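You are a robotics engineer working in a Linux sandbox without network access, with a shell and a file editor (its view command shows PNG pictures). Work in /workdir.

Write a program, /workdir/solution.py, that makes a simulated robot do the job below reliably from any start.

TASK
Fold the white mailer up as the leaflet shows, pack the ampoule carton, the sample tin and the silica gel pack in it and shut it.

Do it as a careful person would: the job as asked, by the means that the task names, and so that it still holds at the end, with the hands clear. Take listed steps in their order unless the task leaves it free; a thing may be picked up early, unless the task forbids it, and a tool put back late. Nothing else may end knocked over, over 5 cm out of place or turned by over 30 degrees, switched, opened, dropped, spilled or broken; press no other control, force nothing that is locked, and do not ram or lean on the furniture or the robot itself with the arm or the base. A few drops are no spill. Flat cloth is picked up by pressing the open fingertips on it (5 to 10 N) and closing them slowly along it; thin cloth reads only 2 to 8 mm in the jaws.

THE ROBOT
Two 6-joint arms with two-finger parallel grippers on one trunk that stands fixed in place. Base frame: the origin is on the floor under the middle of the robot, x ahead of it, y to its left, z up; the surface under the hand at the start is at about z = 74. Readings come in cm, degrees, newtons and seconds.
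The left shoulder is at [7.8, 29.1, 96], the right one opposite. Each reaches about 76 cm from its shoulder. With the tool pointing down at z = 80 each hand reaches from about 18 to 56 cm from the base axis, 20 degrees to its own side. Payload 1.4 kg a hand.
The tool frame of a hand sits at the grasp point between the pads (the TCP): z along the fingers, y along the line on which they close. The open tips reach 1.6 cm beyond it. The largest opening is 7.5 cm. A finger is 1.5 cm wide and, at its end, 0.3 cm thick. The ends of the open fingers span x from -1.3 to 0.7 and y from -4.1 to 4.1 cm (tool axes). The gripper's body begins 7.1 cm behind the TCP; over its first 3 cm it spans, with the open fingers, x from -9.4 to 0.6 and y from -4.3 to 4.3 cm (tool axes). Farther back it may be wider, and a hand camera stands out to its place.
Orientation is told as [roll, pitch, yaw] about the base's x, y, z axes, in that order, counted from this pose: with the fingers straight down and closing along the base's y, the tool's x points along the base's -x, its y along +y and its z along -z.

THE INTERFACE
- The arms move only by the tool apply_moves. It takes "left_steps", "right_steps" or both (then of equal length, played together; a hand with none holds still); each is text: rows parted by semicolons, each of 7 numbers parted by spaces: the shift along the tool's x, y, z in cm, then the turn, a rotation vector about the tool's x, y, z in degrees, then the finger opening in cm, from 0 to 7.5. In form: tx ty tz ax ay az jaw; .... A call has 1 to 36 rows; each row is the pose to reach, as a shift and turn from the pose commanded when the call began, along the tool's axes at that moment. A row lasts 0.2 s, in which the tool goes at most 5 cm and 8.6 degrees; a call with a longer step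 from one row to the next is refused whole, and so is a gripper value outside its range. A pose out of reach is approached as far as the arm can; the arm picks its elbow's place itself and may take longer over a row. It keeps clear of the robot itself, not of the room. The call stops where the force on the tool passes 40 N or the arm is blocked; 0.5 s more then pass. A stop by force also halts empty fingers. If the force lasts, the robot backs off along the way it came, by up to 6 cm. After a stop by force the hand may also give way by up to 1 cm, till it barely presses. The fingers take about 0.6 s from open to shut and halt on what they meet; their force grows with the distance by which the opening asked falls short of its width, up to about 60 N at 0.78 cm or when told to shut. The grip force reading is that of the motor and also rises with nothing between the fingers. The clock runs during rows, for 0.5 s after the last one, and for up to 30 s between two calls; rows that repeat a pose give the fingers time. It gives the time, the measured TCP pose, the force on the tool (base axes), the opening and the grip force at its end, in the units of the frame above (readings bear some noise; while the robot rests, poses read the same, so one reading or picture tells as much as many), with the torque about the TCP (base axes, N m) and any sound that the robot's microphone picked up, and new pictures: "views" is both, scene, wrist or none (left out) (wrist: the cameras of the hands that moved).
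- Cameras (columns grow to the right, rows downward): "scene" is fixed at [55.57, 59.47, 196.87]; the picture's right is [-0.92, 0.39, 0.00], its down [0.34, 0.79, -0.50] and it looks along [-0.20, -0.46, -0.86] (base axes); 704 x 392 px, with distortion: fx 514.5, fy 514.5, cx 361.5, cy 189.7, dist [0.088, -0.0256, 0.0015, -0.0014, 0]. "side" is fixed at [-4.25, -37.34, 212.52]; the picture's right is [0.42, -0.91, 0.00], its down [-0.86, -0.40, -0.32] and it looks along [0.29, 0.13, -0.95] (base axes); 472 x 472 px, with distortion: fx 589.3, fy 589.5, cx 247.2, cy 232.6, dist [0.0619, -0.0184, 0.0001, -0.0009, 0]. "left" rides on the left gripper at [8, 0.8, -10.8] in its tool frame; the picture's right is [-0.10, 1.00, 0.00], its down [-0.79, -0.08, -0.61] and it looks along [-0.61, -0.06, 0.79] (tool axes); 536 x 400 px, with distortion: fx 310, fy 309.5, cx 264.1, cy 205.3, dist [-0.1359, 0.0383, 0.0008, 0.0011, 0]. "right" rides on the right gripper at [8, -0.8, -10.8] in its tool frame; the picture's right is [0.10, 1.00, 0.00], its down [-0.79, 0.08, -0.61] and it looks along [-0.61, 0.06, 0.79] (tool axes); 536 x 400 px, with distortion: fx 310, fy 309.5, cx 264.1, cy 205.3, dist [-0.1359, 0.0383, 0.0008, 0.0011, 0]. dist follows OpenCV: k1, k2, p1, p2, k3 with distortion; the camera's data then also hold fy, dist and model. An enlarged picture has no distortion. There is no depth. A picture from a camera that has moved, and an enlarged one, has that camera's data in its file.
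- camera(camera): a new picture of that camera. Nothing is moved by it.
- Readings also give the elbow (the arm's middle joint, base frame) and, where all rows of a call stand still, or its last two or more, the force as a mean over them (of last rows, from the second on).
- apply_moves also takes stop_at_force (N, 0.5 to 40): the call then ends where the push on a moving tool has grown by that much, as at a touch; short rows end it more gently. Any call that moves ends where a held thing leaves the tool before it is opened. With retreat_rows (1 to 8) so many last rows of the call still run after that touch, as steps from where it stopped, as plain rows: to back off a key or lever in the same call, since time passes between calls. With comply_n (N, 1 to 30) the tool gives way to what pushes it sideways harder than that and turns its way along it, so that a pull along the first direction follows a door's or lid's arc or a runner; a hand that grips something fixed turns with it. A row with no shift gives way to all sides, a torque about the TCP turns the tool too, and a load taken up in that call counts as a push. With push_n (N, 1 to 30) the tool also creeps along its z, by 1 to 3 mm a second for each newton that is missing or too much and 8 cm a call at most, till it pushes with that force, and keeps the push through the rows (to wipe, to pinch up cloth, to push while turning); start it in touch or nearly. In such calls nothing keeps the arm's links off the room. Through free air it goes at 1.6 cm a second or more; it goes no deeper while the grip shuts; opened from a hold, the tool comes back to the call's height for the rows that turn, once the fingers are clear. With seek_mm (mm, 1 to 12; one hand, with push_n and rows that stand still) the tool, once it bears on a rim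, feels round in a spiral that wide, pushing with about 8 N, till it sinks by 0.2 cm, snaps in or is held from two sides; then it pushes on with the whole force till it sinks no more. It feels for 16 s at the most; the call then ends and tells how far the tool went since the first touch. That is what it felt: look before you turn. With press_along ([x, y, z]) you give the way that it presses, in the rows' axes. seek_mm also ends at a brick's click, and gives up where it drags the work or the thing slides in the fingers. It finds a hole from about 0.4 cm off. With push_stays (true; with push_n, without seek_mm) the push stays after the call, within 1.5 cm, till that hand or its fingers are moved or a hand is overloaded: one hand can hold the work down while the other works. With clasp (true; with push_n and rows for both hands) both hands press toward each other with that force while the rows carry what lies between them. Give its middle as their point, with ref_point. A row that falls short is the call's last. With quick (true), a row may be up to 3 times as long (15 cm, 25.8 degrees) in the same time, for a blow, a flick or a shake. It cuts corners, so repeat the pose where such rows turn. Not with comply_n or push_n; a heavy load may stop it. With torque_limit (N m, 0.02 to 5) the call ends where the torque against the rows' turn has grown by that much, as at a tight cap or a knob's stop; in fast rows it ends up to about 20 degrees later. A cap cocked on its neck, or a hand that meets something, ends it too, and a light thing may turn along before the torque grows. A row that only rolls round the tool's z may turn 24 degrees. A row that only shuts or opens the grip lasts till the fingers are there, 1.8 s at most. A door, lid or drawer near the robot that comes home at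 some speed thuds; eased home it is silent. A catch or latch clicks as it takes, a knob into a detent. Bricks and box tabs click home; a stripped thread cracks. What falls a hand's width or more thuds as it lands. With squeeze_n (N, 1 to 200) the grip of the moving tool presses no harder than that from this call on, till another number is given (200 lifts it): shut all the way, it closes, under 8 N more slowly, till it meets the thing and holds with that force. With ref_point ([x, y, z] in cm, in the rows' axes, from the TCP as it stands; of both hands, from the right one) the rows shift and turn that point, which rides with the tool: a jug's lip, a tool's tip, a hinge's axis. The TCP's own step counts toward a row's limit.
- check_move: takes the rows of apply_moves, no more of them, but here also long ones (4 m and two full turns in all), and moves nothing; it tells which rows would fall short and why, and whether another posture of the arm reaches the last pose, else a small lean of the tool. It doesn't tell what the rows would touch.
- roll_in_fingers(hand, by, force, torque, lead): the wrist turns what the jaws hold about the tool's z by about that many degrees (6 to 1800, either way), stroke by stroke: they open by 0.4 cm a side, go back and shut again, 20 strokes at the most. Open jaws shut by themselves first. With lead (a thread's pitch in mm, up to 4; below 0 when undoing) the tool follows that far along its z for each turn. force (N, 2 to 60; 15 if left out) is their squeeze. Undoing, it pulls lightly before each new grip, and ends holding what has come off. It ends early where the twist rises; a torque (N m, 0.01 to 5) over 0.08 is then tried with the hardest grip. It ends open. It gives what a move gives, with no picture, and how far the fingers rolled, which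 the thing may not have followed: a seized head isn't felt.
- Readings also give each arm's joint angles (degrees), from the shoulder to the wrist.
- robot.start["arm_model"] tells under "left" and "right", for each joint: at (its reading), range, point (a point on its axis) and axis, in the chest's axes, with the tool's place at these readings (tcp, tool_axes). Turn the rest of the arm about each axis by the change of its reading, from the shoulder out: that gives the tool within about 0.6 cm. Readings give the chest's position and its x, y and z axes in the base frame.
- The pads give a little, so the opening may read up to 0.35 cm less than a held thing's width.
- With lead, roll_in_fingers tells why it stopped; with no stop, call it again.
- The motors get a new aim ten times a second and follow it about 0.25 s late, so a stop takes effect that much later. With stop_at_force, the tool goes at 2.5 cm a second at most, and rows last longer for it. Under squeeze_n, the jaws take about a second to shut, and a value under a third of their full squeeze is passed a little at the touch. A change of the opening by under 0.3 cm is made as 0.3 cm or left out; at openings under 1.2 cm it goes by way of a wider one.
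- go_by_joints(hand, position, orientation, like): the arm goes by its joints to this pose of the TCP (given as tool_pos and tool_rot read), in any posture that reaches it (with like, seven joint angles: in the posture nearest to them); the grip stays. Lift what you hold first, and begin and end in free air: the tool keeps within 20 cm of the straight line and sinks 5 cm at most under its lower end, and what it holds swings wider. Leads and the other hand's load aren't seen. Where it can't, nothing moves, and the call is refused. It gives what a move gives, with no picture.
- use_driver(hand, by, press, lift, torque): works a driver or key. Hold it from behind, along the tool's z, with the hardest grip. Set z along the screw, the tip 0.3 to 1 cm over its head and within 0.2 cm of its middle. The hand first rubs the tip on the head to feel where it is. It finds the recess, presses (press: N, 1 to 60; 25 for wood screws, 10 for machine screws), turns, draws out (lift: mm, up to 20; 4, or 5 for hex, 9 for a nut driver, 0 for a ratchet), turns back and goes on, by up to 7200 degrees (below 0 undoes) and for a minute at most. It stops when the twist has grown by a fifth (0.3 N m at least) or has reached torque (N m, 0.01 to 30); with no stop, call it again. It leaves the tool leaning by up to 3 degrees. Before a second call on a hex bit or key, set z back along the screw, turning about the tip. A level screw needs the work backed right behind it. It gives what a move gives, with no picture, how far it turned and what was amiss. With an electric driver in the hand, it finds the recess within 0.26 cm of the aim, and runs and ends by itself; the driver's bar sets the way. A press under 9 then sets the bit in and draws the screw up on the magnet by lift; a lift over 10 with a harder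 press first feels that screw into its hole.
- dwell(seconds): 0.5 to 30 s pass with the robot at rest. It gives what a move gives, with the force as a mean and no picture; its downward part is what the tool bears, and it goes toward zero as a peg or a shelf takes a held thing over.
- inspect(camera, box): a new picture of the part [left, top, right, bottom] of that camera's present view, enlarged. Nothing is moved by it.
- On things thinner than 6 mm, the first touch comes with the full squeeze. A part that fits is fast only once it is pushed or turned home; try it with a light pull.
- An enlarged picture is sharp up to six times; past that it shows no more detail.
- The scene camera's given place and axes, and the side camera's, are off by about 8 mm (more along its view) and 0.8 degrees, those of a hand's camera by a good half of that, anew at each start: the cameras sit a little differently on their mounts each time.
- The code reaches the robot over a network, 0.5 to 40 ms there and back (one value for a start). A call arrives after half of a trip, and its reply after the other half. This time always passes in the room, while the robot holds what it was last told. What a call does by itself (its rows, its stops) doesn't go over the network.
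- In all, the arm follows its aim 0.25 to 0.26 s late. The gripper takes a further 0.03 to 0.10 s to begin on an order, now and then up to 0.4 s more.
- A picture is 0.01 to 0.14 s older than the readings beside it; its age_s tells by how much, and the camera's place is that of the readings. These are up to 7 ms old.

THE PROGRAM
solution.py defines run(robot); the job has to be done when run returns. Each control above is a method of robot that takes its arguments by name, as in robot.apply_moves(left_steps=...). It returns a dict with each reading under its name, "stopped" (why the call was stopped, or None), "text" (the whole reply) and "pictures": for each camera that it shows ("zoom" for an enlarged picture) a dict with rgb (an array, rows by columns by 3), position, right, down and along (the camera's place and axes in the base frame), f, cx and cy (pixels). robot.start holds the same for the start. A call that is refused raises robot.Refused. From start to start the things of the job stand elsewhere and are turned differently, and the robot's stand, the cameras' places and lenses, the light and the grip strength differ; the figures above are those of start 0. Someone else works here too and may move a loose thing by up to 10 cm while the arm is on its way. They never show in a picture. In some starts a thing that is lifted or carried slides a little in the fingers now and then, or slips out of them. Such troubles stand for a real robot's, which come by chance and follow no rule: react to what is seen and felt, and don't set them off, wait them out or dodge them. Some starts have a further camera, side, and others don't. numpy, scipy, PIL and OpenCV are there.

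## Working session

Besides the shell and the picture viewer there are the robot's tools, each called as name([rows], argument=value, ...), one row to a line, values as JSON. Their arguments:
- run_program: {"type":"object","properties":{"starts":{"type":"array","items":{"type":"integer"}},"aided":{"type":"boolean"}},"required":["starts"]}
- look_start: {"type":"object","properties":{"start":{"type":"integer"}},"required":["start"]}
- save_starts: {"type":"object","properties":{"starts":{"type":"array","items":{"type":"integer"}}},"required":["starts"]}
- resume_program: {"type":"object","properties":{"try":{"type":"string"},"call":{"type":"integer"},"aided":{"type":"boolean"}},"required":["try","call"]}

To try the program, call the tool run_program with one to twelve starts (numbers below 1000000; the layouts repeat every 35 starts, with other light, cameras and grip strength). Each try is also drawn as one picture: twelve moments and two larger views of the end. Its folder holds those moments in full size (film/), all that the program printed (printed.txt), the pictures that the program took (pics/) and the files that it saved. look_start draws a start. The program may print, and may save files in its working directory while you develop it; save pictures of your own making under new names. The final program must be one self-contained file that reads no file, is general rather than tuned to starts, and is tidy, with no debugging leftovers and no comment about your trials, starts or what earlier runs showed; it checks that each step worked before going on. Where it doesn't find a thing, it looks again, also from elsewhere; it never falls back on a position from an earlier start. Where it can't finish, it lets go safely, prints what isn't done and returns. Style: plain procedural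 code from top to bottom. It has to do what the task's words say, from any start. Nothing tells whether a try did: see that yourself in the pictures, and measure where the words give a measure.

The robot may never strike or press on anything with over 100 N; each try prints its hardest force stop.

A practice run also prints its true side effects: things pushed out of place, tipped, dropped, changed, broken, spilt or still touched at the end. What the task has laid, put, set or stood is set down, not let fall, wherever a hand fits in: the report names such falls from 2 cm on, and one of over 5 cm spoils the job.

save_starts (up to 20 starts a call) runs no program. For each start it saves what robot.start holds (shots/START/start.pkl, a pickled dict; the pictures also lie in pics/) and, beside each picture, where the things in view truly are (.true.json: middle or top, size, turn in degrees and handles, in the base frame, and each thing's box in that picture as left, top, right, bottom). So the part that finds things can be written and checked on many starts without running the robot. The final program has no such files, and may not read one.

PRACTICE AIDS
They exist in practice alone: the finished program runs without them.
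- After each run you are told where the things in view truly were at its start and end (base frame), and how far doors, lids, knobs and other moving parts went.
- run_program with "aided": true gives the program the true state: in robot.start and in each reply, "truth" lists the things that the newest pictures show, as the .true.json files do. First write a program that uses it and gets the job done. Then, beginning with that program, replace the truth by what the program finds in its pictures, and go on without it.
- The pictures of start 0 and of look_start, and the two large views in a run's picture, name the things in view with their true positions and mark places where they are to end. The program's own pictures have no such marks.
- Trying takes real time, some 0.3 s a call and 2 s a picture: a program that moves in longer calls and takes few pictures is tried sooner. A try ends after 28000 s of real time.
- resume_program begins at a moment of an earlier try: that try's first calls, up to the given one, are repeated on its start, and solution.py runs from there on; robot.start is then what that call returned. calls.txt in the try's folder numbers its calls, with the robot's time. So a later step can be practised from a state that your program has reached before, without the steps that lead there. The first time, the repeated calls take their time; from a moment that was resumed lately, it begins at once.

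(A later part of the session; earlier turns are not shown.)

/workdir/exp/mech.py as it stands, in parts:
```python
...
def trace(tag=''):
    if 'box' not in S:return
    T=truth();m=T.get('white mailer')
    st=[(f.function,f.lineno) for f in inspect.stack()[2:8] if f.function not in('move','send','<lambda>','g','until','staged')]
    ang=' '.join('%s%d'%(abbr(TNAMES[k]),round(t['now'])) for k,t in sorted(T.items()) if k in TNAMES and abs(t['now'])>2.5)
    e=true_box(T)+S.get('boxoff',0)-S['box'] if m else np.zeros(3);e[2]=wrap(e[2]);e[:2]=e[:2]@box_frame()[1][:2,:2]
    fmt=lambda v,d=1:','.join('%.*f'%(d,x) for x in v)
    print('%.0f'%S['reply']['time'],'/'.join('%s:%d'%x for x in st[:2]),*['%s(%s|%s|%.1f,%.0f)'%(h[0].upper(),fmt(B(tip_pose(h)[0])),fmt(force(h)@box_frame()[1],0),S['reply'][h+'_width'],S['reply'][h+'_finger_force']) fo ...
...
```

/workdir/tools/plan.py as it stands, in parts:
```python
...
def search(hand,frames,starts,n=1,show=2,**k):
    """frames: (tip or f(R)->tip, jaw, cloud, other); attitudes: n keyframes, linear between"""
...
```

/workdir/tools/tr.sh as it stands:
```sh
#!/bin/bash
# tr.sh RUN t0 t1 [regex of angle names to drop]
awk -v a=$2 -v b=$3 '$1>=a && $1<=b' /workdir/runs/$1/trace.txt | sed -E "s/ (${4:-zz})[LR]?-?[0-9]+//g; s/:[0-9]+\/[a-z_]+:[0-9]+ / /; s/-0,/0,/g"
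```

```bash
cd /workdir && tools/tr.sh 129_start1022 560 665 NOMATCH | cut -c1-220; grep -n "heard" runs/129_start1022/*.txt | head
```

```text
560 seat_side L(-9.3,-0.7,11.1|1,1,-1|3.0,0) R(8.9,-0.8,2.4|0,1,-1|2.5,0) d -0.7,0.4,-0.5  B88 F88 beL77 feL80 WL28 beR90 feR90 IR100 OR90 TR79 
561 set_jaw L(-9.3,-0.7,11.1|0,1,-1|3.0,0) R(8.9,-0.8,2.5|0,0,-0|0.9,33) d -0.3,0.3,0.1  B88 F88 beL77 feL80 WL28 beR90 feR90 IR101 OR90 TR80 
563 seat_side L(-9.3,-0.7,11.1|0,2,-1|3.0,0) R(9.1,-0.9,2.0|2,-7,28|0.9,33) d -0.3,0.3,0.4  B88 F88 beL77 feL80 WL28 beR90 feR90 IR100 OR90 TR80 
564 set_jaw L(-9.2,-0.7,11.1|0,0,-1|3.0,0) R(9.2,-0.8,1.3|-1,0,-1|2.5,0) d -0.1,0.3,0.4  B88 F88 beL77 feL80 WL28 beR90 feR90 IR99 OR90 TR81 
565 set_jaw L(-9.3,-0.7,11.1|0,1,0|3.0,0) R(9.1,-0.8,1.3|0,1,-1|3.0,0) d -0.1,0.3,0.4  B88 F88 beL77 feL80 WL28 beR90 feR90 IR99 OR90 TR81 
567 seat_side L(-9.2,-0.7,11.1|0,0,-1|3.0,0) R(9.0,-0.6,8.7|0,-1,-1|3.0,0) d -0.1,0.3,0.4  F88 beL77 feL80 WL28 beR90 feR90 IR99 OR90 TR81 
570 swing L(-9.2,-0.7,11.2|0,0,0|3.0,0) R(18.0,-3.9,15.9|-2,1,0|7.5,0) d -0.1,0.3,0.6  B88 F88 beL77 feL80 WL28 l-36 feR90 TR81 
573 swing L(-18.0,-4.0,15.9|0,0,-0|7.5,0) R(18.0,-3.9,15.9|-1,2,1|7.5,0) d -0.1,0.3,0.4  beL77 feL80 WL28 feR90 IR99 OR90 TR81 
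575 swing L(-18.1,-4.2,15.9|0,-1,-1|7.5,0) R(2.6,-6.3,11.2|0,0,-0|3.5,0) d -0.2,0.1,-0.1  B88 F88 feL80 WL28 l-36 beR90 feR90 IR99 OR90 TR81 
577 pinch L(-18.2,-4.1,15.9|0,0,-1|7.5,0) R(2.6,-6.0,3.9|1,-1,1|3.5,0) d -0.2,0.1,-0.1  B88 F88 beL77 feL80 WL28 l-36 beR90 feR90 IR99 OR90 TR81 
578 pinch L(-18.2,-4.1,15.9|0,0,-1|7.5,0) R(2.6,-6.0,3.9|1,-1,1|0.2,54) d -0.2,0.0,-0.1 tilt1 B88 F88 beL77 feL80 WL28 l-36 beR90 feR90 IR99 OR90 TR81 
582 swing L(-26.1,-3.1,6.9|1,0,-0|0.0,38) R(2.6,-5.9,3.9|-1,0,2|0.2,54) d -0.2,0.1,-0.1 tilt1 B88 F88 beL77 feL80 beR90 feR90 IR99 OR90 TR81 
584 raise_side L(-24.6,-3.1,1.0|0,1,1|0.0,39) R(2.8,-6.1,5.9|-1,0,-2|0.2,54) d 0.1,-0.1,-0.2 tilt1 B88 F88 feL80 beR90 feR90 IR99 OR90 TR81 
586 raise_side L(-22.0,-2.9,1.7|-2,1,-2|0.0,38) R(3.1,-6.2,5.8|1,-2,-1|0.2,54) d 0.6,-0.1,-0.8 tilt1 B88 F88 feL80 OL4 beR90 feR90 IR99 OR90 TR81 
588 raise_side L(-21.9,-2.9,2.2|-4,0,-1|0.0,38) R(3.1,-6.3,3.7|7,0,17|0.2,54) d 0.4,-0.1,-0.8  B88 F88 feL80 IL4 OL8 TL5 beR90 feR90 IR99 OR90 TR81 
589 tilt_front L(-21.9,-3.0,2.2|-3,0,-1|0.0,38) R(3.1,-6.4,3.7|7,-1,18|0.2,54) d 0.4,-0.1,-0.8 tilt3 B88 F88 feL80 IL5 OL7 TL6 beR90 feR90 IR99 OR90 TR81 
590 press L(-21.9,-3.0,2.2|-3,1,-2|0.0,39) R(3.1,-6.4,3.8|6,-1,11|0.2,54) d 0.4,-0.1,-0.8 tilt3 B88 F88 feL80 IL5 OL7 TL6 beR90 feR90 IR99 OR90 TR81 
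591 press L(-21.9,-3.0,2.2|-3,1,-1|0.0,38) R(3.3,-6.2,3.6|-1,-1,15|0.2,54) d 0.4,-0.1,-0.8 tilt3 B88 F88 feL80 IL5 OL7 TL6 beR90 feR90 IR99 OR90 TR81 
594 raise_side L(-17.9,-2.5,5.2|-3,1,-2|0.0,38) R(2.9,-6.1,3.6|2,-2,15|0.2,54) d 0.0,0.1,-0.4 tilt3 F88 beL78 feL80 IL13 OL22 TL18 beR90 feR90 IR99 OR90 TR81 
599 raise_side L(-9.4,-2.2,8.3|-4,2,-0|0.0,38) R(2.9,-6.1,3.6|2,-1,15|0.2,54) d 0.0,0.1,-0.4 tilt3 F88 beL90 feL90 IL4 OL90 TL11 beR90 feR90 IR99 OR90 TR81 
600 tilt_front L(-9.4,-2.3,8.3|-4,1,-0|0.0,39) R(2.8,-5.9,3.7|3,-2,13|0.2,54) d -0.1,0.0,0.0  F89 beL90 feL90 IL4 OL90 TL11 beR90 feR90 IR99 OR90 TR81 
603 fold_side:1875 L(-7.9,-1.2,5.8|-1,-4,2|4.1,1) R(2.8,-5.9,3.7|2,-1,14|0.2,54) d -0.1,0.1,-0.2  F89 beL90 feL90 IL12 OL90 TL84 beR90 feR90 IR99 OR90 TR81 
607 fold_side:1879 L(-8.2,-0.4,1.8|-1,-2,4|2.7,3) R(2.8,-5.9,3.7|2,0,14|0.2,54) d -0.1,0.1,-0.2  F89 beL90 feL90 IL61 OL90 TL99 beR90 feR90 IR99 OR90 TR81 
608 shift L(-8.2,-0.4,1.7|-1,0,3|2.7,4) R(2.5,-6.0,3.8|5,-3,10|0.2,54) d -0.1,0.1,0.0  F89 beL90 feL90 IL61 OL90 TL99 beR90 feR90 IR99 OR90 TR81 
610 set_jaw L(-8.2,-0.4,1.7|0,-1,4|2.7,3) R(2.5,-5.9,3.9|-1,2,-0|3.0,0) d -0.1,0.1,-0.2  F89 beL90 feL90 IL61 OL90 TL99 beR90 feR90 IR99 OR90 TR81 
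612 shift L(-8.2,-0.4,1.7|-1,-1,3|2.7,3) R(6.2,-5.9,10.3|-1,2,-1|3.0,0) d -0.1,0.1,-0.2  B88 F89 beL90 feL90 IL61 OL90 TL99 feR90 IR99 OR90 TR81 
613 seat_side L(-8.3,-0.4,1.7|0,-1,2|2.5,1) R(6.6,-6.0,10.2|-2,1,-1|3.0,0) d 0.1,0.1,-0.6  B88 F89 beL89 feL90 IL78 OL89 TL86 feR90 IR99 OR90 TR81 
615 set_jaw L(-8.4,-0.3,1.7|1,0,0|0.9,24) R(6.6,-6.0,10.2|-1,3,0|3.0,0) d 0.8,0.3,0.0 tilt1 B88 F89 beL90 feL90 IL109 OL90 TL71 feR90 IR98 OR90 TR81 
616 seat_side L(-8.5,-0.4,1.5|0,-6,23|0.9,24) R(6.6,-6.0,10.2|-1,1,-0|3.0,0) d 0.8,0.3,0.0 tilt1 B88 F89 beL90 feL90 IL106 OL90 TL74 feR90 IR98 OR90 TR81 
617 set_jaw L(-8.9,-0.8,1.1|0,-2,-1|2.5,0) R(6.6,-6.0,10.2|0,1,-1|3.0,0) d 0.6,0.3,0.3  B88 F89 beL90 feL90 IL100 OL90 TL79 feR90 IR98 OR90 TR81 
618 seat_side L(-9.0,-0.7,2.6|0,0,-2|2.5,0) R(6.6,-6.0,10.2|-1,0,-0|3.0,0) d 0.6,0.3,0.3  B88 F89 beL90 feL90 IL100 OL90 TL79 feR90 IR98 OR90 TR81 
620 set_jaw L(-9.0,-0.7,2.6|1,1,0|0.9,33) R(6.6,-6.0,10.2|-1,1,-0|3.0,0) d 0.2,0.1,-0.2  B88 F89 beL90 feL90 IL101 OL90 TL80 feR90 IR98 OR90 TR81 
622 seat_side L(-9.0,-0.6,2.3|-2,-5,16|0.9,34) R(6.6,-6.0,10.1|0,0,-1|3.0,0) d 0.3,0.3,-0.2  B88 F89 beL90 feL90 IL100 OL90 TL81 feR90 IR98 OR90 TR81 TROUBLE stopped in row 5 (left hand): the force on the tool passed its
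624 shift L(-9.0,-0.6,2.4|0,0,5|0.9,34) R(13.6,-5.7,13.9|0,-1,-1|3.0,0) d 0.3,0.3,-0.2  B89 F89 beL90 feL90 IL100 WL28 OL90 TL81 feR90 OR90 TR81 
625 set_jaw L(-9.1,-0.8,2.3|0,0,1|2.4,0) R(13.7,-5.7,13.9|1,0,-1|3.0,0) d 0.3,0.3,-0.2  B89 F89 beL90 feL90 IL98 WL28 OL90 TL81 feR90 OR90 TR81 
629 shift L(-14.1,-5.8,13.8|0,0,1|2.4,0) R(13.7,-5.7,14.0|0,0,-1|3.0,0) d 0.3,0.3,-0.2  beL90 feL90 IL98 OL90 TL81 beR90 feR90 IR98 OR90 TR81 
632 swing L(-18.2,-4.2,15.9|1,-1,-1|7.5,0) R(13.7,-5.7,14.0|0,1,0|3.0,0) d 0.3,0.3,-0.2  feL90 IL98 WL28 OL90 TL81 beR90 feR90 IR98 OR90 TR81 
634 swing L(-18.2,-4.2,15.9|1,-1,-0|7.5,0) R(18.0,-3.9,16.0|0,2,0|7.5,0) d 0.3,0.3,-0.2  feL90 IL98 WL28 OL90 TL81 beR90 feR90 IR98 OR90 TR81 
638 swing L(-18.5,-4.7,15.9|0,-2,0|7.5,0) R(2.6,-6.4,11.1|1,-1,-1|3.5,0) d -0.1,0.0,-0.0  B89 F89 feL90 IL98 TL81 l-36 beR90 feR90 IR98 OR90 TR81 
640 pinch L(-18.6,-4.6,15.9|0,0,-0|7.5,0) R(2.6,-6.0,3.7|0,0,2|3.5,0) d -0.1,0.1,0.2  B89 F89 feL90 IL98 OL90 TL81 beR90 feR90 IR98 OR90 TR81 
642 pinch L(-18.6,-4.6,15.9|0,0,0|7.5,0) R(2.5,-6.0,3.7|-1,0,0|0.2,54) d -0.2,-0.1,0.5 tilt1 B89 F89 feL90 IL98 OL90 TL81 beR90 feR90 IR98 OR90 TR81 
645 swing L(-26.3,-3.5,6.8|0,-2,0|0.0,42) R(2.6,-5.8,3.7|1,-1,2|0.2,54) d -0.2,0.1,0.3 tilt1 B89 F89 feL90 IL98 OL90 TL81 beR90 feR90 IR98 OR90 TR81 
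648 raise_side L(-24.7,-3.8,0.9|0,0,1|0.0,42) R(2.7,-5.9,5.9|0,0,-2|0.2,54) d 0.0,-0.0,-0.0 tilt1 B89 F89 feL90 IL98 OL90 TL81 beR90 feR90 IR98 OR90 TR81 
649 raise_side L(-22.1,-3.6,1.6|-1,1,-1|0.0,42) R(2.7,-5.9,5.9|0,0,-2|0.2,54) d 0.0,-0.0,0.3 tilt1 B89 F89 feL90 IL98 OL90 TL81 beR90 feR90 IR98 OR90 TR81 
651 raise_side L(-21.8,-3.6,2.2|-2,1,-2|0.0,41) R(2.7,-6.0,3.6|2,0,9|0.2,54) d -0.1,-0.0,-0.0 tilt1 B89 F89 feL90 IL98 OL90 TL81 beR90 feR90 IR98 OR90 TR81 
652 tilt_front L(-21.8,-3.6,2.2|-1,0,-1|0.0,42) R(2.7,-6.2,3.6|1,-1,11|0.2,54) d -0.1,-0.0,0.3 tilt4 B89 F89 feL90 IL98 OL90 TL81 beR90 feR90 IR98 OR90 TR81 
653 press L(-21.8,-3.6,2.2|-1,1,-1|0.0,42) R(2.7,-6.3,3.6|0,0,10|0.2,54) d -0.1,-0.0,0.3 tilt4 B89 F89 feL90 IL98 OL90 TL81 beR90 feR90 IR98 OR90 TR81 
654 press L(-21.8,-3.6,2.2|-2,1,-1|0.0,41) R(2.7,-6.3,3.5|3,-2,15|0.2,54) d -0.1,-0.0,0.3 tilt4 B89 F89 feL90 IL98 OL90 TL81 beR90 feR90 IR98 OR90 TR81 
658 set_jaw L(-21.8,-3.6,2.3|0,1,-1|1.5,0) R(2.7,-6.3,3.5|3,-1,13|0.2,54) d -0.1,-0.0,0.3 tilt4 B89 F89 feL90 IL98 OL90 TL81 beR90 feR90 IR98 OR90 TR81 
662 shift L(-33.6,-4.6,14.1|-3,2,0|1.5,0) R(2.7,-6.2,3.5|3,-1,13|0.2,54) d -0.1,-0.0,-0.0 tilt4 B89 F89 feL90 IL98 OL90 TL81 beR90 feR90 IR98 OR90 TR81 
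663 set_jaw L(-33.6,-4.6,14.1|-1,1,-0|1.5,0) R(2.7,-6.1,3.4|0,0,-1|1.7,0) d -0.0,-0.6,0.3  B89 F89 feL90 IL98 OL90 TL81 beR90 feR90 IR98 OR90 TR81 
```

```bash
cd /workdir && python3 - <<'EOF'
import glob,re,numpy as np
rows=[]
for f in sorted(glob.glob('runs/1[12]*_start*/trace.txt')):
    L=open(f).read().split('\n')
    for i,l in enumerate(L):
        if re.match(r'\d+ seat_side',l):
            m=re.findall(r'([LR])\(([-\d.]+),([-\d.]+),([-\d.]+)\|([-\d]+),([-\d]+),([-\d]+)\|([\d.]+),(\d+)\)',l)
            for h in m:
                if .6<float(h[7])<1.2 and abs(abs(float(h[1]))-8.8)<1:
                    T=re.search('T'+h[0]+r'(\d+)',l);T2=re.search('T'+h[0]+r'(\d+)',L[i+1])
                    rows.append((f.split('/')[1],h[0],float(h[3]),int(h[6]),int(h[8]),int(T.group(1)) if T else -1,int(T2.group(1)) if T2 else -1))
print(len(rows))
import collections
g=collections.defaultdict(list)
for r in rows:g[r[:2]].append(r[2:])
print(collections.Counter(len(v) for v in g.values()))
for k in range(3):
    a=np.array([v[k] for v in g.values() if len(v)>k]);print(k,len(a),'z,F,grip,T,Tafter');print(np.percentile(a,[0,10,50,90,100],axis=0))
for k,v in list(g.items())[-45:]:print(k,v)
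EOF
```

```text
173
Counter({1: 52, 2: 39, 4: 6, 16: 1, 3: 1})
0 99 z,F,grip,T,Tafter
[[ 0.5  3.   0.  47.  45. ]
 [ 1.3 11.   8.  69.8 69. ]
 [ 1.5 19.  18.  78.  80. ]
 [ 1.7 24.  36.  81.  82. ]
 [ 1.9 29.  51.  83.  83. ]]
1 47 z,F,grip,T,Tafter
[[ 0.9  0.   0.  47.  47. ]
 [ 1.3  9.   8.6 73.6 78.6]
 [ 1.7 18.  25.  81.  81. ]
 [ 1.9 30.  35.  82.  82. ]
 [ 2.3 34.  37.  82.  82. ]]
2 8 z,F,grip,T,Tafter
[[ 0.8   1.    0.   47.   46.  ]
 [ 1.01  3.8   7.   55.4  48.1 ]
 [ 1.25 12.   21.5  75.   75.5 ]
 [ 1.69 23.8  34.   81.3  81.3 ]
 [ 1.9  28.   34.   82.   82.  ]]
('119_start132', 'R') [(1.4, 20, 35, 72, 77), (1.6, 15, 12, 82, 82)]
('119_start132', 'L') [(1.6, 20, 23, 77, 81)]
('119_start133', 'R') [(1.9, 29, 31, 80, 80)]
('119_start133', 'L') [(1.6, 22, 18, 82, 83)]
('119_start134', 'R') [(1.7, 15, 12, 80, 81)]
('119_start134', 'L') [(1.2, 12, 8, 81, 82)]
('120_start108', 'L') [(1.6, 21, 17, 69, 69), (1.5, 12, 10, 82, 82)]
('120_start135', 'R') [(1.8, 23, 30, 72, 78), (1.8, 30, 31, 80, 80)]
('120_start135', 'L') [(1.5, 20, 21, 76, 80), (1.7, 20, 29, 82, 82)]
('120_start136', 'R') [(1.3, 9, 6, 82, 82)]
('120_start136', 'L') [(1.6, 21, 18, 81, 82)]
('120_start137', 'R') [(1.4, 19, 31, 76, 79), (1.5, 11, 10, 82, 82)]
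('120_start137', 'L') [(1.4, 10, 9, 80, 81)]
('120_start138', 'R') [(1.6, 20, 20, 80, 81)]
('120_start138', 'L') [(1.7, 22, 18, 80, 81)]
('120_start139', 'R') [(1.4, 17, 25, 76, 78), (1.9, 29, 34, 80, 80)]
('120_start139', 'L') [(1.6, 19, 22, 77, 80)]
('125_start1012', 'R') [(1.9, 28, 34, 71, 70), (1.9, 23, 21, 77, 78), (1.9, 28, 34, 78, 79), (1.8, 20, 32, 81, 81)]
('125_start1012', 'L') [(1.4, 16, 12, 81, 82)]
('125_start1013', 'R') [(1.6, 20, 21, 76, 78), (1.5, 13, 10, 81, 82)]
('125_start1013', 'L') [(1.6, 15, 10, 81, 81)]
('125_start1014', 'R') [(1.6, 18, 25, 75, 78), (1.6, 28, 32, 80, 80)]
('125_start1014', 'L') [(1.3, 16, 22, 74, 79), (1.5, 9, 8, 81, 82)]
('125_start1015', 'R') [(1.4, 16, 11, 81, 82)]
('125_start1015', 'L') [(1.7, 22, 51, 72, 80), (1.7, 30, 36, 81, 82)]
('125_start1016', 'R') [(1.8, 28, 34, 81, 81)]
('125_start1016', 'L') [(1.3, 16, 12, 81, 82)]
('125_start1017', 'R') [(1.3, 12, 10, 81, 81)]
('125_start1017', 'L') [(1.4, 15, 20, 78, 80), (1.8, 30, 35, 81, 81)]
('125_start1018', 'R') [(1.5, 15, 11, 82, 82)]
('125_start1018', 'L') [(1.5, 15, 12, 83, 83)]
('125_start1019', 'R') [(1.8, 21, 36, 74, 79), (2.0, 28, 32, 80, 80)]
('125_start1019', 'L') [(1.5, 16, 19, 80, 81)]
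('129_start1020', 'R') [(1.7, 23, 27, 74, 80), (1.8, 29, 32, 80, 81)]
('129_start1020', 'L') [(1.7, 24, 21, 69, 69), (1.7, 28, 28, 74, 79), (1.5, 15, 10, 81, 81)]
('129_start1021', 'R') [(1.7, 22, 25, 75, 79), (1.6, 17, 13, 81, 81)]
('129_start1021', 'L') [(1.6, 22, 25, 77, 81)]
('129_start1022', 'R') [(1.7, 23, 28, 73, 79), (2.0, 28, 33, 80, 81)]
('129_start1022', 'L') [(1.5, 23, 24, 74, 79), (2.3, 16, 34, 81, 81), (1.1, 22, 31, 82, 82), (2.2, 13, 33, 83, 83)]
('129_start1023', 'R') [(1.8, 23, 36, 74, 79), (1.7, 15, 10, 81, 81)]
('129_start1023', 'L') [(1.5, 21, 16, 69, 69), (1.5, 12, 9, 82, 82)]
('129_start1024', 'R') [(1.6, 15, 11, 81, 82)]
('129_start1024', 'L') [(1.6, 24, 39, 73, 78), (1.6, 11, 9, 81, 81)]
('129_start1025', 'R') [(1.8, 17, 20, 79, 80)]
('129_start1025', 'L') [(1.3, 19, 22, 72, 78), (1.9, 31, 35, 80, 80)]
```

```bash
cd /workdir && grep -n "clicks\|\"locked\"" src/*.py exp/*.py | grep -v "^exp/[a-l]" | grep -v "^exp/n[0-9]" | cut -c1-200; grep -n 'S\["angles"\]' src/fold.py | cut -c1-170; grep -n "clicks\|locked" exp/common.py exp/mech.py | cut -c1-200
```

```text
src/arm.py:23:    S.update(robot=robot, reply=start, arm={}, error={}, aim={}, jaw={}, meant={}, clicks=0, locked={},
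src/arm.py:150:        S["clicks"] += sum(line.count("click") for line in reply["text"].split("\n") if "heard" in line)
src/fold.py:292:def seat_side(side, heights, clicks):
src/fold.py:293:    """Squeeze the double wall and drag it down, once from each height, until more than these clicks have been heard."""
src/fold.py:300:        if S["clicks"] > clicks:
src/fold.py:304:    if S["clicks"] > clicks:
src/fold.py:305:        S["locked"].update({named(panel, side): angle for panel, angle in
src/fold.py:315:    seat_side(side, [(8.95, 2.6)] * 4, S["clicks"])
src/fold.py:322:    first, clicks = S["angles"][named("wall", -side)] < 70, S["clicks"]
src/fold.py:341:    seat_side(side, [(8.6, 1.4)] + [(8.95, 2.6)] * 3, clicks)
src/steps.py:44:        until(lambda a: wall in S["locked"] or (a[wall] > 80 and a[top] + a[inner] > 150), lambda: fold_side(side),
src/steps.py:47:        until(lambda a: named("wall", side) in S["locked"], lambda: seat_again(side), {},
src/survey.py:107:    covered = [NAMES.index(name) for name in S["locked"] if "ear" in name]
src/survey.py:239:    return refine(shots, box, angles, {name: 0.3 if name in S["locked"] else 5 if abs(angles[name]) > 3 else 1 for name in NAMES})
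src/survey.py:256:    angles = {**S["angles"], **{name: likely for name, (_, likely, _) in (ranges or {}).items()}, **S["locked"]}
src/survey.py:257:    ranges = {name: (low, high) for name, (low, _, high) in (ranges or {}).items() if name not in S["locked"]}
17:        if S["angles"]["front"] < 60:
20:            drag(goal, lambda jaw, up: front_grip(1, S["angles"]["front"], jaw, up))
124:    if S["angles"]["front"] < 45:
129:    survey({"front": (20, max(70, S["angles"]["front"]), 95)})
151:    first = min(S["angles"][name] - 4, 40)
154:        angles = {**S["angles"], name: angle}
184:        if S["angles"][named(wall + " ear", side)] < 62:
227:    S["angles"]["front"] = end
244:    front = S["angles"]["front"]
264:    S["angles"].update({named("top", side): 6, named("inner", side): 5})
266:    if on_panel(named("inner", side), S["angles"], 22.9 * side, 0)[2] < 1.2:
270:    S["angles"].update({wall: 90, named("front ear", side): 90, named("back ear", side): 90, named("top", side): 6})
278:    wall, ear = S["angles"]["back"], S["angles"][name]
322:    first, clicks = S["angles"][named("wall", -side)] < 70, S["clicks"]
342:    S["angles"].update({"back": 89, "front": 88, top: 81})
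exp/mech.py:31:        print('DONE locked',len(S['locked']),'t',S['reply']['time'])
```

```bash
cd /workdir && cat src/survey.py | sed -n 150,270p; sed -n 1,190p src/fold.py
```

```text
            spin = np.radians((cross(Z, points - box_frame(box)[0]) * gain).sum(1))
            moved = np.clip(np.c_[gain[:, :2], spin] @ tries.T + radius + 0.5, 0, 2 * radius).astype(int)
            score += np.take_along_axis(profiles, moved, 1).sum(0)
    return box + tries[score.argmax()]


def search_crease(shots, box, angles, name, low, high, unsettled=()):
    """Angles of one crease and how well each fits the pictures."""
    chosen = ~MOVES[[NAMES.index(other) for other in unsettled]].any(0)[RIM_PANEL]
    tries, scores = np.arange(low, high + 0.1, 2.5), []
    for angle in tries:
        rots, shifts = placed_panels(box, {**angles, name: angle})
        score = 0
        for shot in shots:
            number, _, pixels, outward, gain = rims_in(shot, shot["pose"], rots, shifts, chosen)
            moving = MOVES[NAMES.index(name)][RIM_PANEL[number]]
            apart = pixels[moving, None] - pixels[~moving]
            scale = np.linalg.norm(gain[moving], axis=1, keepdims=True)
            same_edge = ((np.abs((apart * outward[~moving]).sum(2)) < 2.5 + 0.15 * scale)
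                         & (np.linalg.norm(apart, axis=2) < 3 + 0.4 * scale) & (outward[moving] @ outward[~moving].T > 0.8))
            fresh = ~moving
            fresh[moving] = ~same_edge.any(1)
            pixels, outward, gain = pixels[fresh], outward[fresh], gain[fresh]
            profiles = edge_profiles(shot, pixels, outward, 6)
            profiles *= np.abs(np.arange(-6, 7)) <= 1 + 0.15 * np.linalg.norm(gain, axis=1, keepdims=True)
            bare = sample(shot["white"], pixels - 5 * outward) < 0.25
            score += (profiles.max(1) - 0.12 - 0.3 * bare).sum() * (1 if shot["name"] in HANDS else 0.5)
        scores.append(score)
    return tries, np.array(scores)


def refine(shots, box, angles, doubt):
    """Fit the place and all creases closely. doubt tells how far each crease may be from its angle.

    Gives the place, the angles, and how many rim points of each panel were found and were in view."""
    count = 3 + len(NAMES)
    spread = np.r_[1, 1, 4, [doubt.get(name, 1.5) for name in NAMES]]
    for shot in shots:
        spread = np.r_[spread, np.repeat((0.1, 0.4) if shot["name"] in HANDS else (0.04, 0.01), 3) * (1 + shot.get("load", 0) / 8)]
    spread[3], change = 1e-3, np.zeros(len(spread))
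    for tolerance in (0.35, 0.25, 0.15, 0.1):
        now = {name: angles.get(name, 0) + change[3 + i] for i, name in enumerate(NAMES)}
        rots, shifts = placed_panels(box + change[:3], now)
        hinges = np.einsum("kij,kj->ki", rots, [(*panel[1], CARD / 2) for panel in PANELS.values()]) + shifts
        axes = np.einsum("kij,kj->ki", rots, [(*panel[2], 0) for panel in PANELS.values()])
        rows, offsets, panels, seen = [], [], [], []
        for i, shot in enumerate(shots):
            own = slice(count + 6 * i, count + 6 * i + 6)
            pose = nudged(shot["pose"], change[own])
            number, points, pixels, outward, gain = rims_in(shot, pose, rots, shifts, RIM_PANEL >= 0)
            scale = np.linalg.norm(gain, axis=1, keepdims=True)
            profiles = edge_profiles(shot, pixels, outward, 16)
            best = (profiles * np.exp(-0.5 * (np.arange(-15.9, 17) / (1 + 2 * tolerance * scale)) ** 2)).argmax(1)
            around = np.clip(best[:, None] + np.arange(-2, 3), 0, 32)
            mass = np.take_along_axis(profiles, around, 1) ** 2 + 1e-9
            clear = mass[:, 2] > 0.06
            gain, jac = gain / scale, np.zeros((len(points), len(spread)))
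            jac[:, :2], jac[:, 2] = gain[:, :2], np.radians((cross(Z, points - box_frame(box)[0]) * gain).sum(1))
            jac[:, 3:count] = (np.radians((cross(axes[:, None], points - hinges[:, None]) * gain).sum(2))
                               * MOVES[:, RIM_PANEL[number]]).T
            jac[:, own] = np.c_[-gain, -np.radians(cross(points - pose[0], gain))]
            rows.append(jac[clear])
            offsets.append((((mass * around).sum(1) / mass.sum(1) - 16) / scale[:, 0])[clear])
            panels.append(RIM_PANEL[number][clear])
            seen.append(RIM_PANEL[number])
        jac, offsets, panels, seen = np.vstack(rows), *map(np.concatenate, (offsets, panels, seen))
        step = np.zeros(len(spread))
        for _ in range(5):
            weight = 1 / (1 + ((offsets - jac @ step) / tolerance) ** 2) ** 2 / 0.25 ** 2
            normal = jac.T @ (jac * weight[:, None]) + np.diag(1 / spread ** 2)
            step = np.linalg.solve(normal, jac.T @ (weight * offsets) - change / spread ** 2)
        change += step
    found = np.bincount(panels[np.abs(offsets - jac @ step) < 0.15], minlength=len(NAMES))
    return dict(box=box + change[:3], angles={name: angles.get(name, 0) + change[3 + i] for i, name in enumerate(NAMES)},
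                found=dict(zip(NAMES, found)), seen=dict(zip(NAMES, np.bincount(seen, minlength=len(NAMES)))),
                spread=np.sqrt(np.diag(np.linalg.inv(normal)))[:3])


def fit_mailer(shots, box, angles, ranges, reach=1.5):
    """Find the mailer near box. ranges holds (low, high) for the creases that may have moved far from their angles."""
    angles = dict(angles)
    steady = ~MOVES[[NAMES.index(name) for name in ranges]].any(0)[RIM_PANEL]
    while reach > 0.5:
        box = search_place(shots, box, angles, steady, reach)
        reach *= 0.35
    order = sorted(ranges, key=NAMES.index)
    for i, name in enumerate(order):
        tries, scores = search_crease(shots, box, angles, name, *ranges[name], order[i + 1:])
        angles[name] = tries[(scores - np.minimum(np.abs(tries - angles[name]) / 6, 4)).argmax()]
    return refine(shots, box, angles, {name: 0.3 if name in S["locked"] else 5 if abs(angles[name]) > 3 else 1 for name in NAMES})


def zoom_on(points, margin=3.0):
    """An enlarged picture of these points from the scene camera."""
    scene = S["scene"]
    pixels = project(scene, points, camera_pose(scene))[0]
    margin *= scene["f"][0] / np.linalg.norm(points[0] - scene["pose"][0])
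    size = np.array(scene["rgb"].shape[1::-1])
    low = np.clip(pixels.min(0) - margin, 0, size - 30)
    return look("scene", [*low, *np.clip(pixels.max(0) + margin, low + 30, size)])


def survey(ranges=None):
    """Bring S["box"] and S["angles"] up to date.

    ranges holds (least, likely, most) for each crease that may have moved far."""
    angles = {**S["angles"], **{name: likely for name, (_, likely, _) in (ranges or {}).items()}, **S["locked"]}
    ranges = {name: (low, high) for name, (low, _, high) in (ranges or {}).items() if name not in S["locked"]}
    shots = [look(hand) for hand in HANDS]
    for reach, turns in ((1.5, [0]), (5, [0]), (12, [0, 35, -35, 70, -70])):
        views = shots + [zoom_on(placed_rim(angles), reach + 1)]
        fit = max((fit_mailer(views, S["box"] + (0, 0, turned), angles, ranges, reach) for turned in turns),
                  key=lambda fit: sum(fit["found"].values()))
        found, seen = sum(fit["found"].values()), sum(fit["seen"].values())
        if found > max(60, 0.4 * seen) and (fit["spread"] < (0.35, 0.35, 1.8)).all():
            S.update(box=fit["box"], angles=fit["angles"])
            return
    raise Trouble("the mailer is not where it was and cannot be made out")
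# ---------------------------------------------------------------- folding the tray
def drag(goal, pose):
    """Take the mailer by its front wall with the right hand and bring it to goal."""
    pinch("right", pose)
    change, path = goal - S["box"], []
    change[2] = wrap(change[2])
    for _ in range(5):
        path.append(pose(0, 0.3))
        S["box"] = S["box"] + change / 5
    move({"right": path + [pose(0, 0.3), pose(0, 0)]}, step=1)


def bring(x, heading, slack):
    """Bring the mailer back before the robot if it has drifted or been moved by more than slack."""
    goal = np.array([x, S["work"][1], heading])
    if np.abs(wrap(S["box"] - goal) / (1, 1.5, 3.5)).max() > slack:
        if S["angles"]["front"] < 60:
            make_room(goal)
        else:
            drag(goal, lambda jaw, up: front_grip(1, S["angles"]["front"], jaw, up))
            unpinch("right")
        take_stock()


def lift_wing():
    """Bend the left lid wing up by its edge, so that a finger can get under the blank there."""
    bring(S["work"][0], -85.5, 1.5)
    hold("right", 1, 17.5, att(118, 35), 22)
    holding = meant_pose("right")
    rot, jaw, inward, radius = att(90, 20, -14), 3, V(1, 0, 0), 5.67
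    corners = tip_corners(rot, jaw)
    lowest = corners[corners[:, 2] < corners[:, 2].min() + 0.3]
    edge = W(-13.88, 19.2, 0) - Z * corners[:, 2].min() - inward * (lowest @ inward).max()

    def at(angle, overlap, up=0, newtons=0):
        a = np.radians(angle)
        return edge + (radius * (1 - np.cos(a)) + overlap) * inward + (radius * np.sin(a) + up) * Z, rot, jaw, -newtons * Z

    def countering(newtons):
        return (*holding[:3], holding[3] - newtons * inward)

    swing("left", *at(0, -0.35, 6)[:3])
    move({"left": [at(0, -0.35, 0.8)]})
    move({"left": [at(0, -0.35, -0.25), at(0, -0.35, -0.25, 4)]}, step=0.3)
    edge = edge + (tip_pose("left")[0] - edge)[2] * Z
    move({"left": [at(0, -0.35, -0.05, 2), at(0, 1, -0.05, 2), at(0, 3.4, 0.07)], "right": [countering(n) for n in (0, 2, 6)]},
         step=0.4)
    move({"left": [at(0, 3.4, 0.97)]}, step=0.12)
    move({"left": [at(angle, 3.4, 0.1) for angle in np.linspace(15, 34, 4)]}, step=0.35)
    move({"left": [at(34, -2.2), at(0, -1, 1)], "right": [countering(0)]}, step=1.2)
    move({"left": [at(0, -1, 0.1)]}, step=0.3)
    move({"left": [at(0, 2, 0.15), at(15, 2.2, -0.2), at(30, 2, -0.6), at(45, 1.4, -1)], "right": [countering(3)]}, step=0.5)
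    move({"left": [at(angle, 0.9, -1.3) for angle in (55, 62, 70)], "right": [countering(0)]}, step=0.7)
    shift("left", V(-5, 0, 0), V(-7, 0, 2), step=1)
    let_up("right", 5)


def under_lid(crease, angle):
    """The left hand's pose under the lid when all beyond a crease has been lifted by this angle."""
    rot = keyed([0, 90, 130], [(95, 12, -56), (80, 0, -50), (80, 5, -35)])(angle)
    p = against("lid", {crease: angle}, -6.6, 18.5, rot) + V(np.interp(angle, [0, 20, 50], [-2.6, -1.3, 0]), 0, 0)
    return np.r_[p[:2], max(p[2], TABLE + 0.9)], rot, 0


def slip_under_wing():
    rot = under_lid("back", 0)[1]
    swing("left", W(-19, 18.5, 6), rot, 0)
    move({"left": [(W(-17, 18.5, 3), rot, 0), (W(-14.5, 18.5, 0.7), rot, 0), (W(-11, 18.5, 0.7), rot, 0)]}, step=1)


def crease_front():
    """Pin the front wall and lift the rest of the blank, so that the wall stays up far enough for a finger."""
    bring(S["work"][0], -87, 1.8)
    hold("right", 0, -9, att(168, 22), jaw=4.2)
    slip_under_wing()
    move({"left": [under_lid("base", angle) for angle in (2, 6, 12, 20)]}, step=0.7)
    move({"left": [under_lid("base", angle) for angle in np.linspace(28, 60, 5)]}, step=1.5)
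    move({"left": [under_lid("base", angle) for angle in (50, 40, 30, 20, 10, 2)]}, step=2)
    shift("left", V(-7, 0, 0), V(-11, 0, 6), step=2)
    let_up("right", 5)


def fold_back():
    """Fold the back wall far over, so that it springs back upright. The holding hand bends the lid back meanwhile."""
    bring(38.5, -89, 1.5)
    shift("left", V(-6, 3, 0))
    hold("right", 3, -3, att(125, 22, -27), 22)
    slip_under_wing()
    move({"left": [under_lid("back", angle) for angle in (2, 6, 12, 20, 30, 45)]}, step=0.8)
    move({"left": [under_lid("back", angle) for angle in np.linspace(55, 110, 7)]}, step=1.5)

    def at(angle, newtons, ahead=0, y=11.3):
        rot = att(42, 12, -36) if y > 12.4 else keyed([120, 150], [(10, 35, -31), (5, 29, -30)])(angle)
        return contact("back", {"back": angle}, -4.7, y, rot), rot, 0, newtons * normal("back", {"back": angle + ahead})

    move({"left": [at(111, 3, 0, 14.5), at(113, 5)]}, step=0.7)
    move({"left": [at(125, 6), at(135, 9)]}, step=0.4)
    for knot in ((145, 18, 5), (151, 22, 5), (156, 26), (160, 29), (162, 30)):
        if np.linalg.norm(force("left")) < 31:
            move({"left": [at(*knot)] * 2}, step=0.3)
    move({"left": [at(*knot) for knot in ((152, 8, 5), (140, 5, 5), (130, 3), (115, 2), (100, 0), (90, 0))]}, step=0.6)
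    shift("left", V(-3, 1.5, 0), V(-9, 4, 0), V(-14, 3, -1))
    move({"left": [(W(-22, 0, 12), att(45, 20, -10), 0)]})
    let_up("right", 7)


def fold_front():
    """Get a finger under the front wall and fold it far over, so that it springs back upright."""
    bring(39, -92, 2.5)
    hold("right", 5, 2, att(180, 25, -4), 25, above=8)
    holding = meant_pose("right")

    def countering(newtons):
        return [(*holding[:3], holding[3] - V(0, newtons, 0))]

    def at(angle, newtons=0, ahead=0, deeper=0):
        rot = keyed([17, 85, 150, 170], [(176, 14, -17), (174, 26, -15), (171, 34, -8), (171, 32, -4)], -1)(angle)
        p = against("front", {"front": angle}, -4.5, -np.interp(angle, [100, 140], [11, 11.5]), rot) + V(0, deeper, 0)
        return p, rot, 0, newtons * normal("front", {"front": angle + ahead})

    rot = at(0)[1]
    swing("left", W(-10, -12, 11), att(4, 14, 8), 0)
    move({"left": [(W(-4.5, -13.4, 8), rot, 0), (W(-4.5, -13.4, 3), rot, 0)]})
    if S["angles"]["front"] < 45:
        move({"left": [(W(-4.5, -13.2, 0.5), rot, 0)]}, step=1)
        move({"left": [(W(-4.5, -11.5, 0.5), rot, 0), (W(-4.5, -10, 0.6), rot, 0), at(30, deeper=1.8), at(45, deeper=1.5)],
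              "right": countering(4)}, step=0.4)
    move({"left": [at(60, 5), at(75, 5)], "right": countering(4)}, step=0.6)
    survey({"front": (20, max(70, S["angles"]["front"]), 95)})
    move({"left": [at(angle, 5) for angle in (90, 105, 120, 135)]}, step=0.6)
    survey({"front": (90, 130, 140)})
    for knot in ((145, 13, 10), (153, 17, 10), (158, 20, 5), (162, 23)):
        if np.linalg.norm(force("left")) < 29:
            move({"left": [at(*knot)] * 2}, step=0.3)
    move({"left": [at(*knot) for knot in ((152, 8, 5), (140, 5, 5), (120, 3), (100, 1), (85,), (75,))]}, step=0.6)
    move({"right": countering(0)})
    shift("left", V(0, -2.5, 0), V(-3, -3, 7))
    let_up("right", 9)


# The hand's attitudes while an ear is at -45, 25, 95, 128 and 160 degrees, told as for the right hand.
EAR_ATTITUDES = {
    "back ear R": [(0, -45, -2), (30, -4, 29), (38, 0, 33), (48, 6, 35), (48, 14, 42)],
    "back ear L": [(95, 4, 52), (83, 18, 47), (74, 23, 33), (60, 23, 32), (52, 20, 35)],
    "front ear R": [(39, 11, 0), (45, 11, 5), (130, 27, 16), (149, 39, 26), (179, 35, 17)],
    "front ear L": [(22, 2, 12), (52, 18, 25), (96, 36, 36), (150, 39, 23), (180, 35, 17)]}


def fold_ear(side, wall):
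    hand, name = hand_on(side), named(wall + " ear", side)
    first = min(S["angles"][name] - 4, 40)

    def at(angle, gap=0):
        angles = {**S["angles"], name: angle}
        rot = keyed([-45, 25, 95, 128, 160], EAR_ATTITUDES[name], side)(angle)
        y = np.interp(angle, [-45, 25, 95, 140], [7.8 if name == "back ear L" else 9.6, 8.4 if wall == "back" else 9, 9.3, 8.3])
        p = (against if angle < 100 else contact)(name, angles, 13.4 * side, y if wall == "back" else -y, rot)
        return p - gap * normal(name, angles), rot, 0

    p, rot, _ = at(first, 1.1)
    way = -5 * rot[:, 2] if wall == "back" else V(2 * side, 0, 4.5)
    swing(hand, W(22 * side, 0, 11), att(75, 5, 25, side), 0)
    swing(hand, p + 1.7 * way + Z, rot, 0)
    move({hand: [(p + way, rot, 0), (p, rot, 0), at(first, 0.2)]}, step=1.2)
    move({hand: [at(angle) for angle in np.linspace(first, 145, 13)[1:]]}, step=0.8)
    move({hand: [at(160)] * 2}, step=0.4)
    move({hand: [at(angle) for angle in np.linspace(160, 72, 6)[1:]]}, step=1.2)
    shift(hand, V(2 * side, 0, 1), V(7 * side, 0, 7))


def pin_base(side):
    """Hold the base down from inside with the hand of this side."""
    bring(38.5, -90, 1)
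    if side > 0:
        hold("right", 5.5, 2, att(180, 25, -4), 18, above=9)
    else:
        hold("left", -4.5, -0.5, att(0, 25), 16, above=9)


def fold_ears(side):
    """Fold the back ear and the front ear of one side far over, so that they stay in."""
    pin_base(-side)
    for wall in ("back", "front"):
        if S["angles"][named(wall + " ear", side)] < 62:
            fold_ear(side, wall)
    let_up(hand_on(-side), 9)


def straighten_walls():
    """Folding the ears leans the front and back walls outward; push them upright again."""
```

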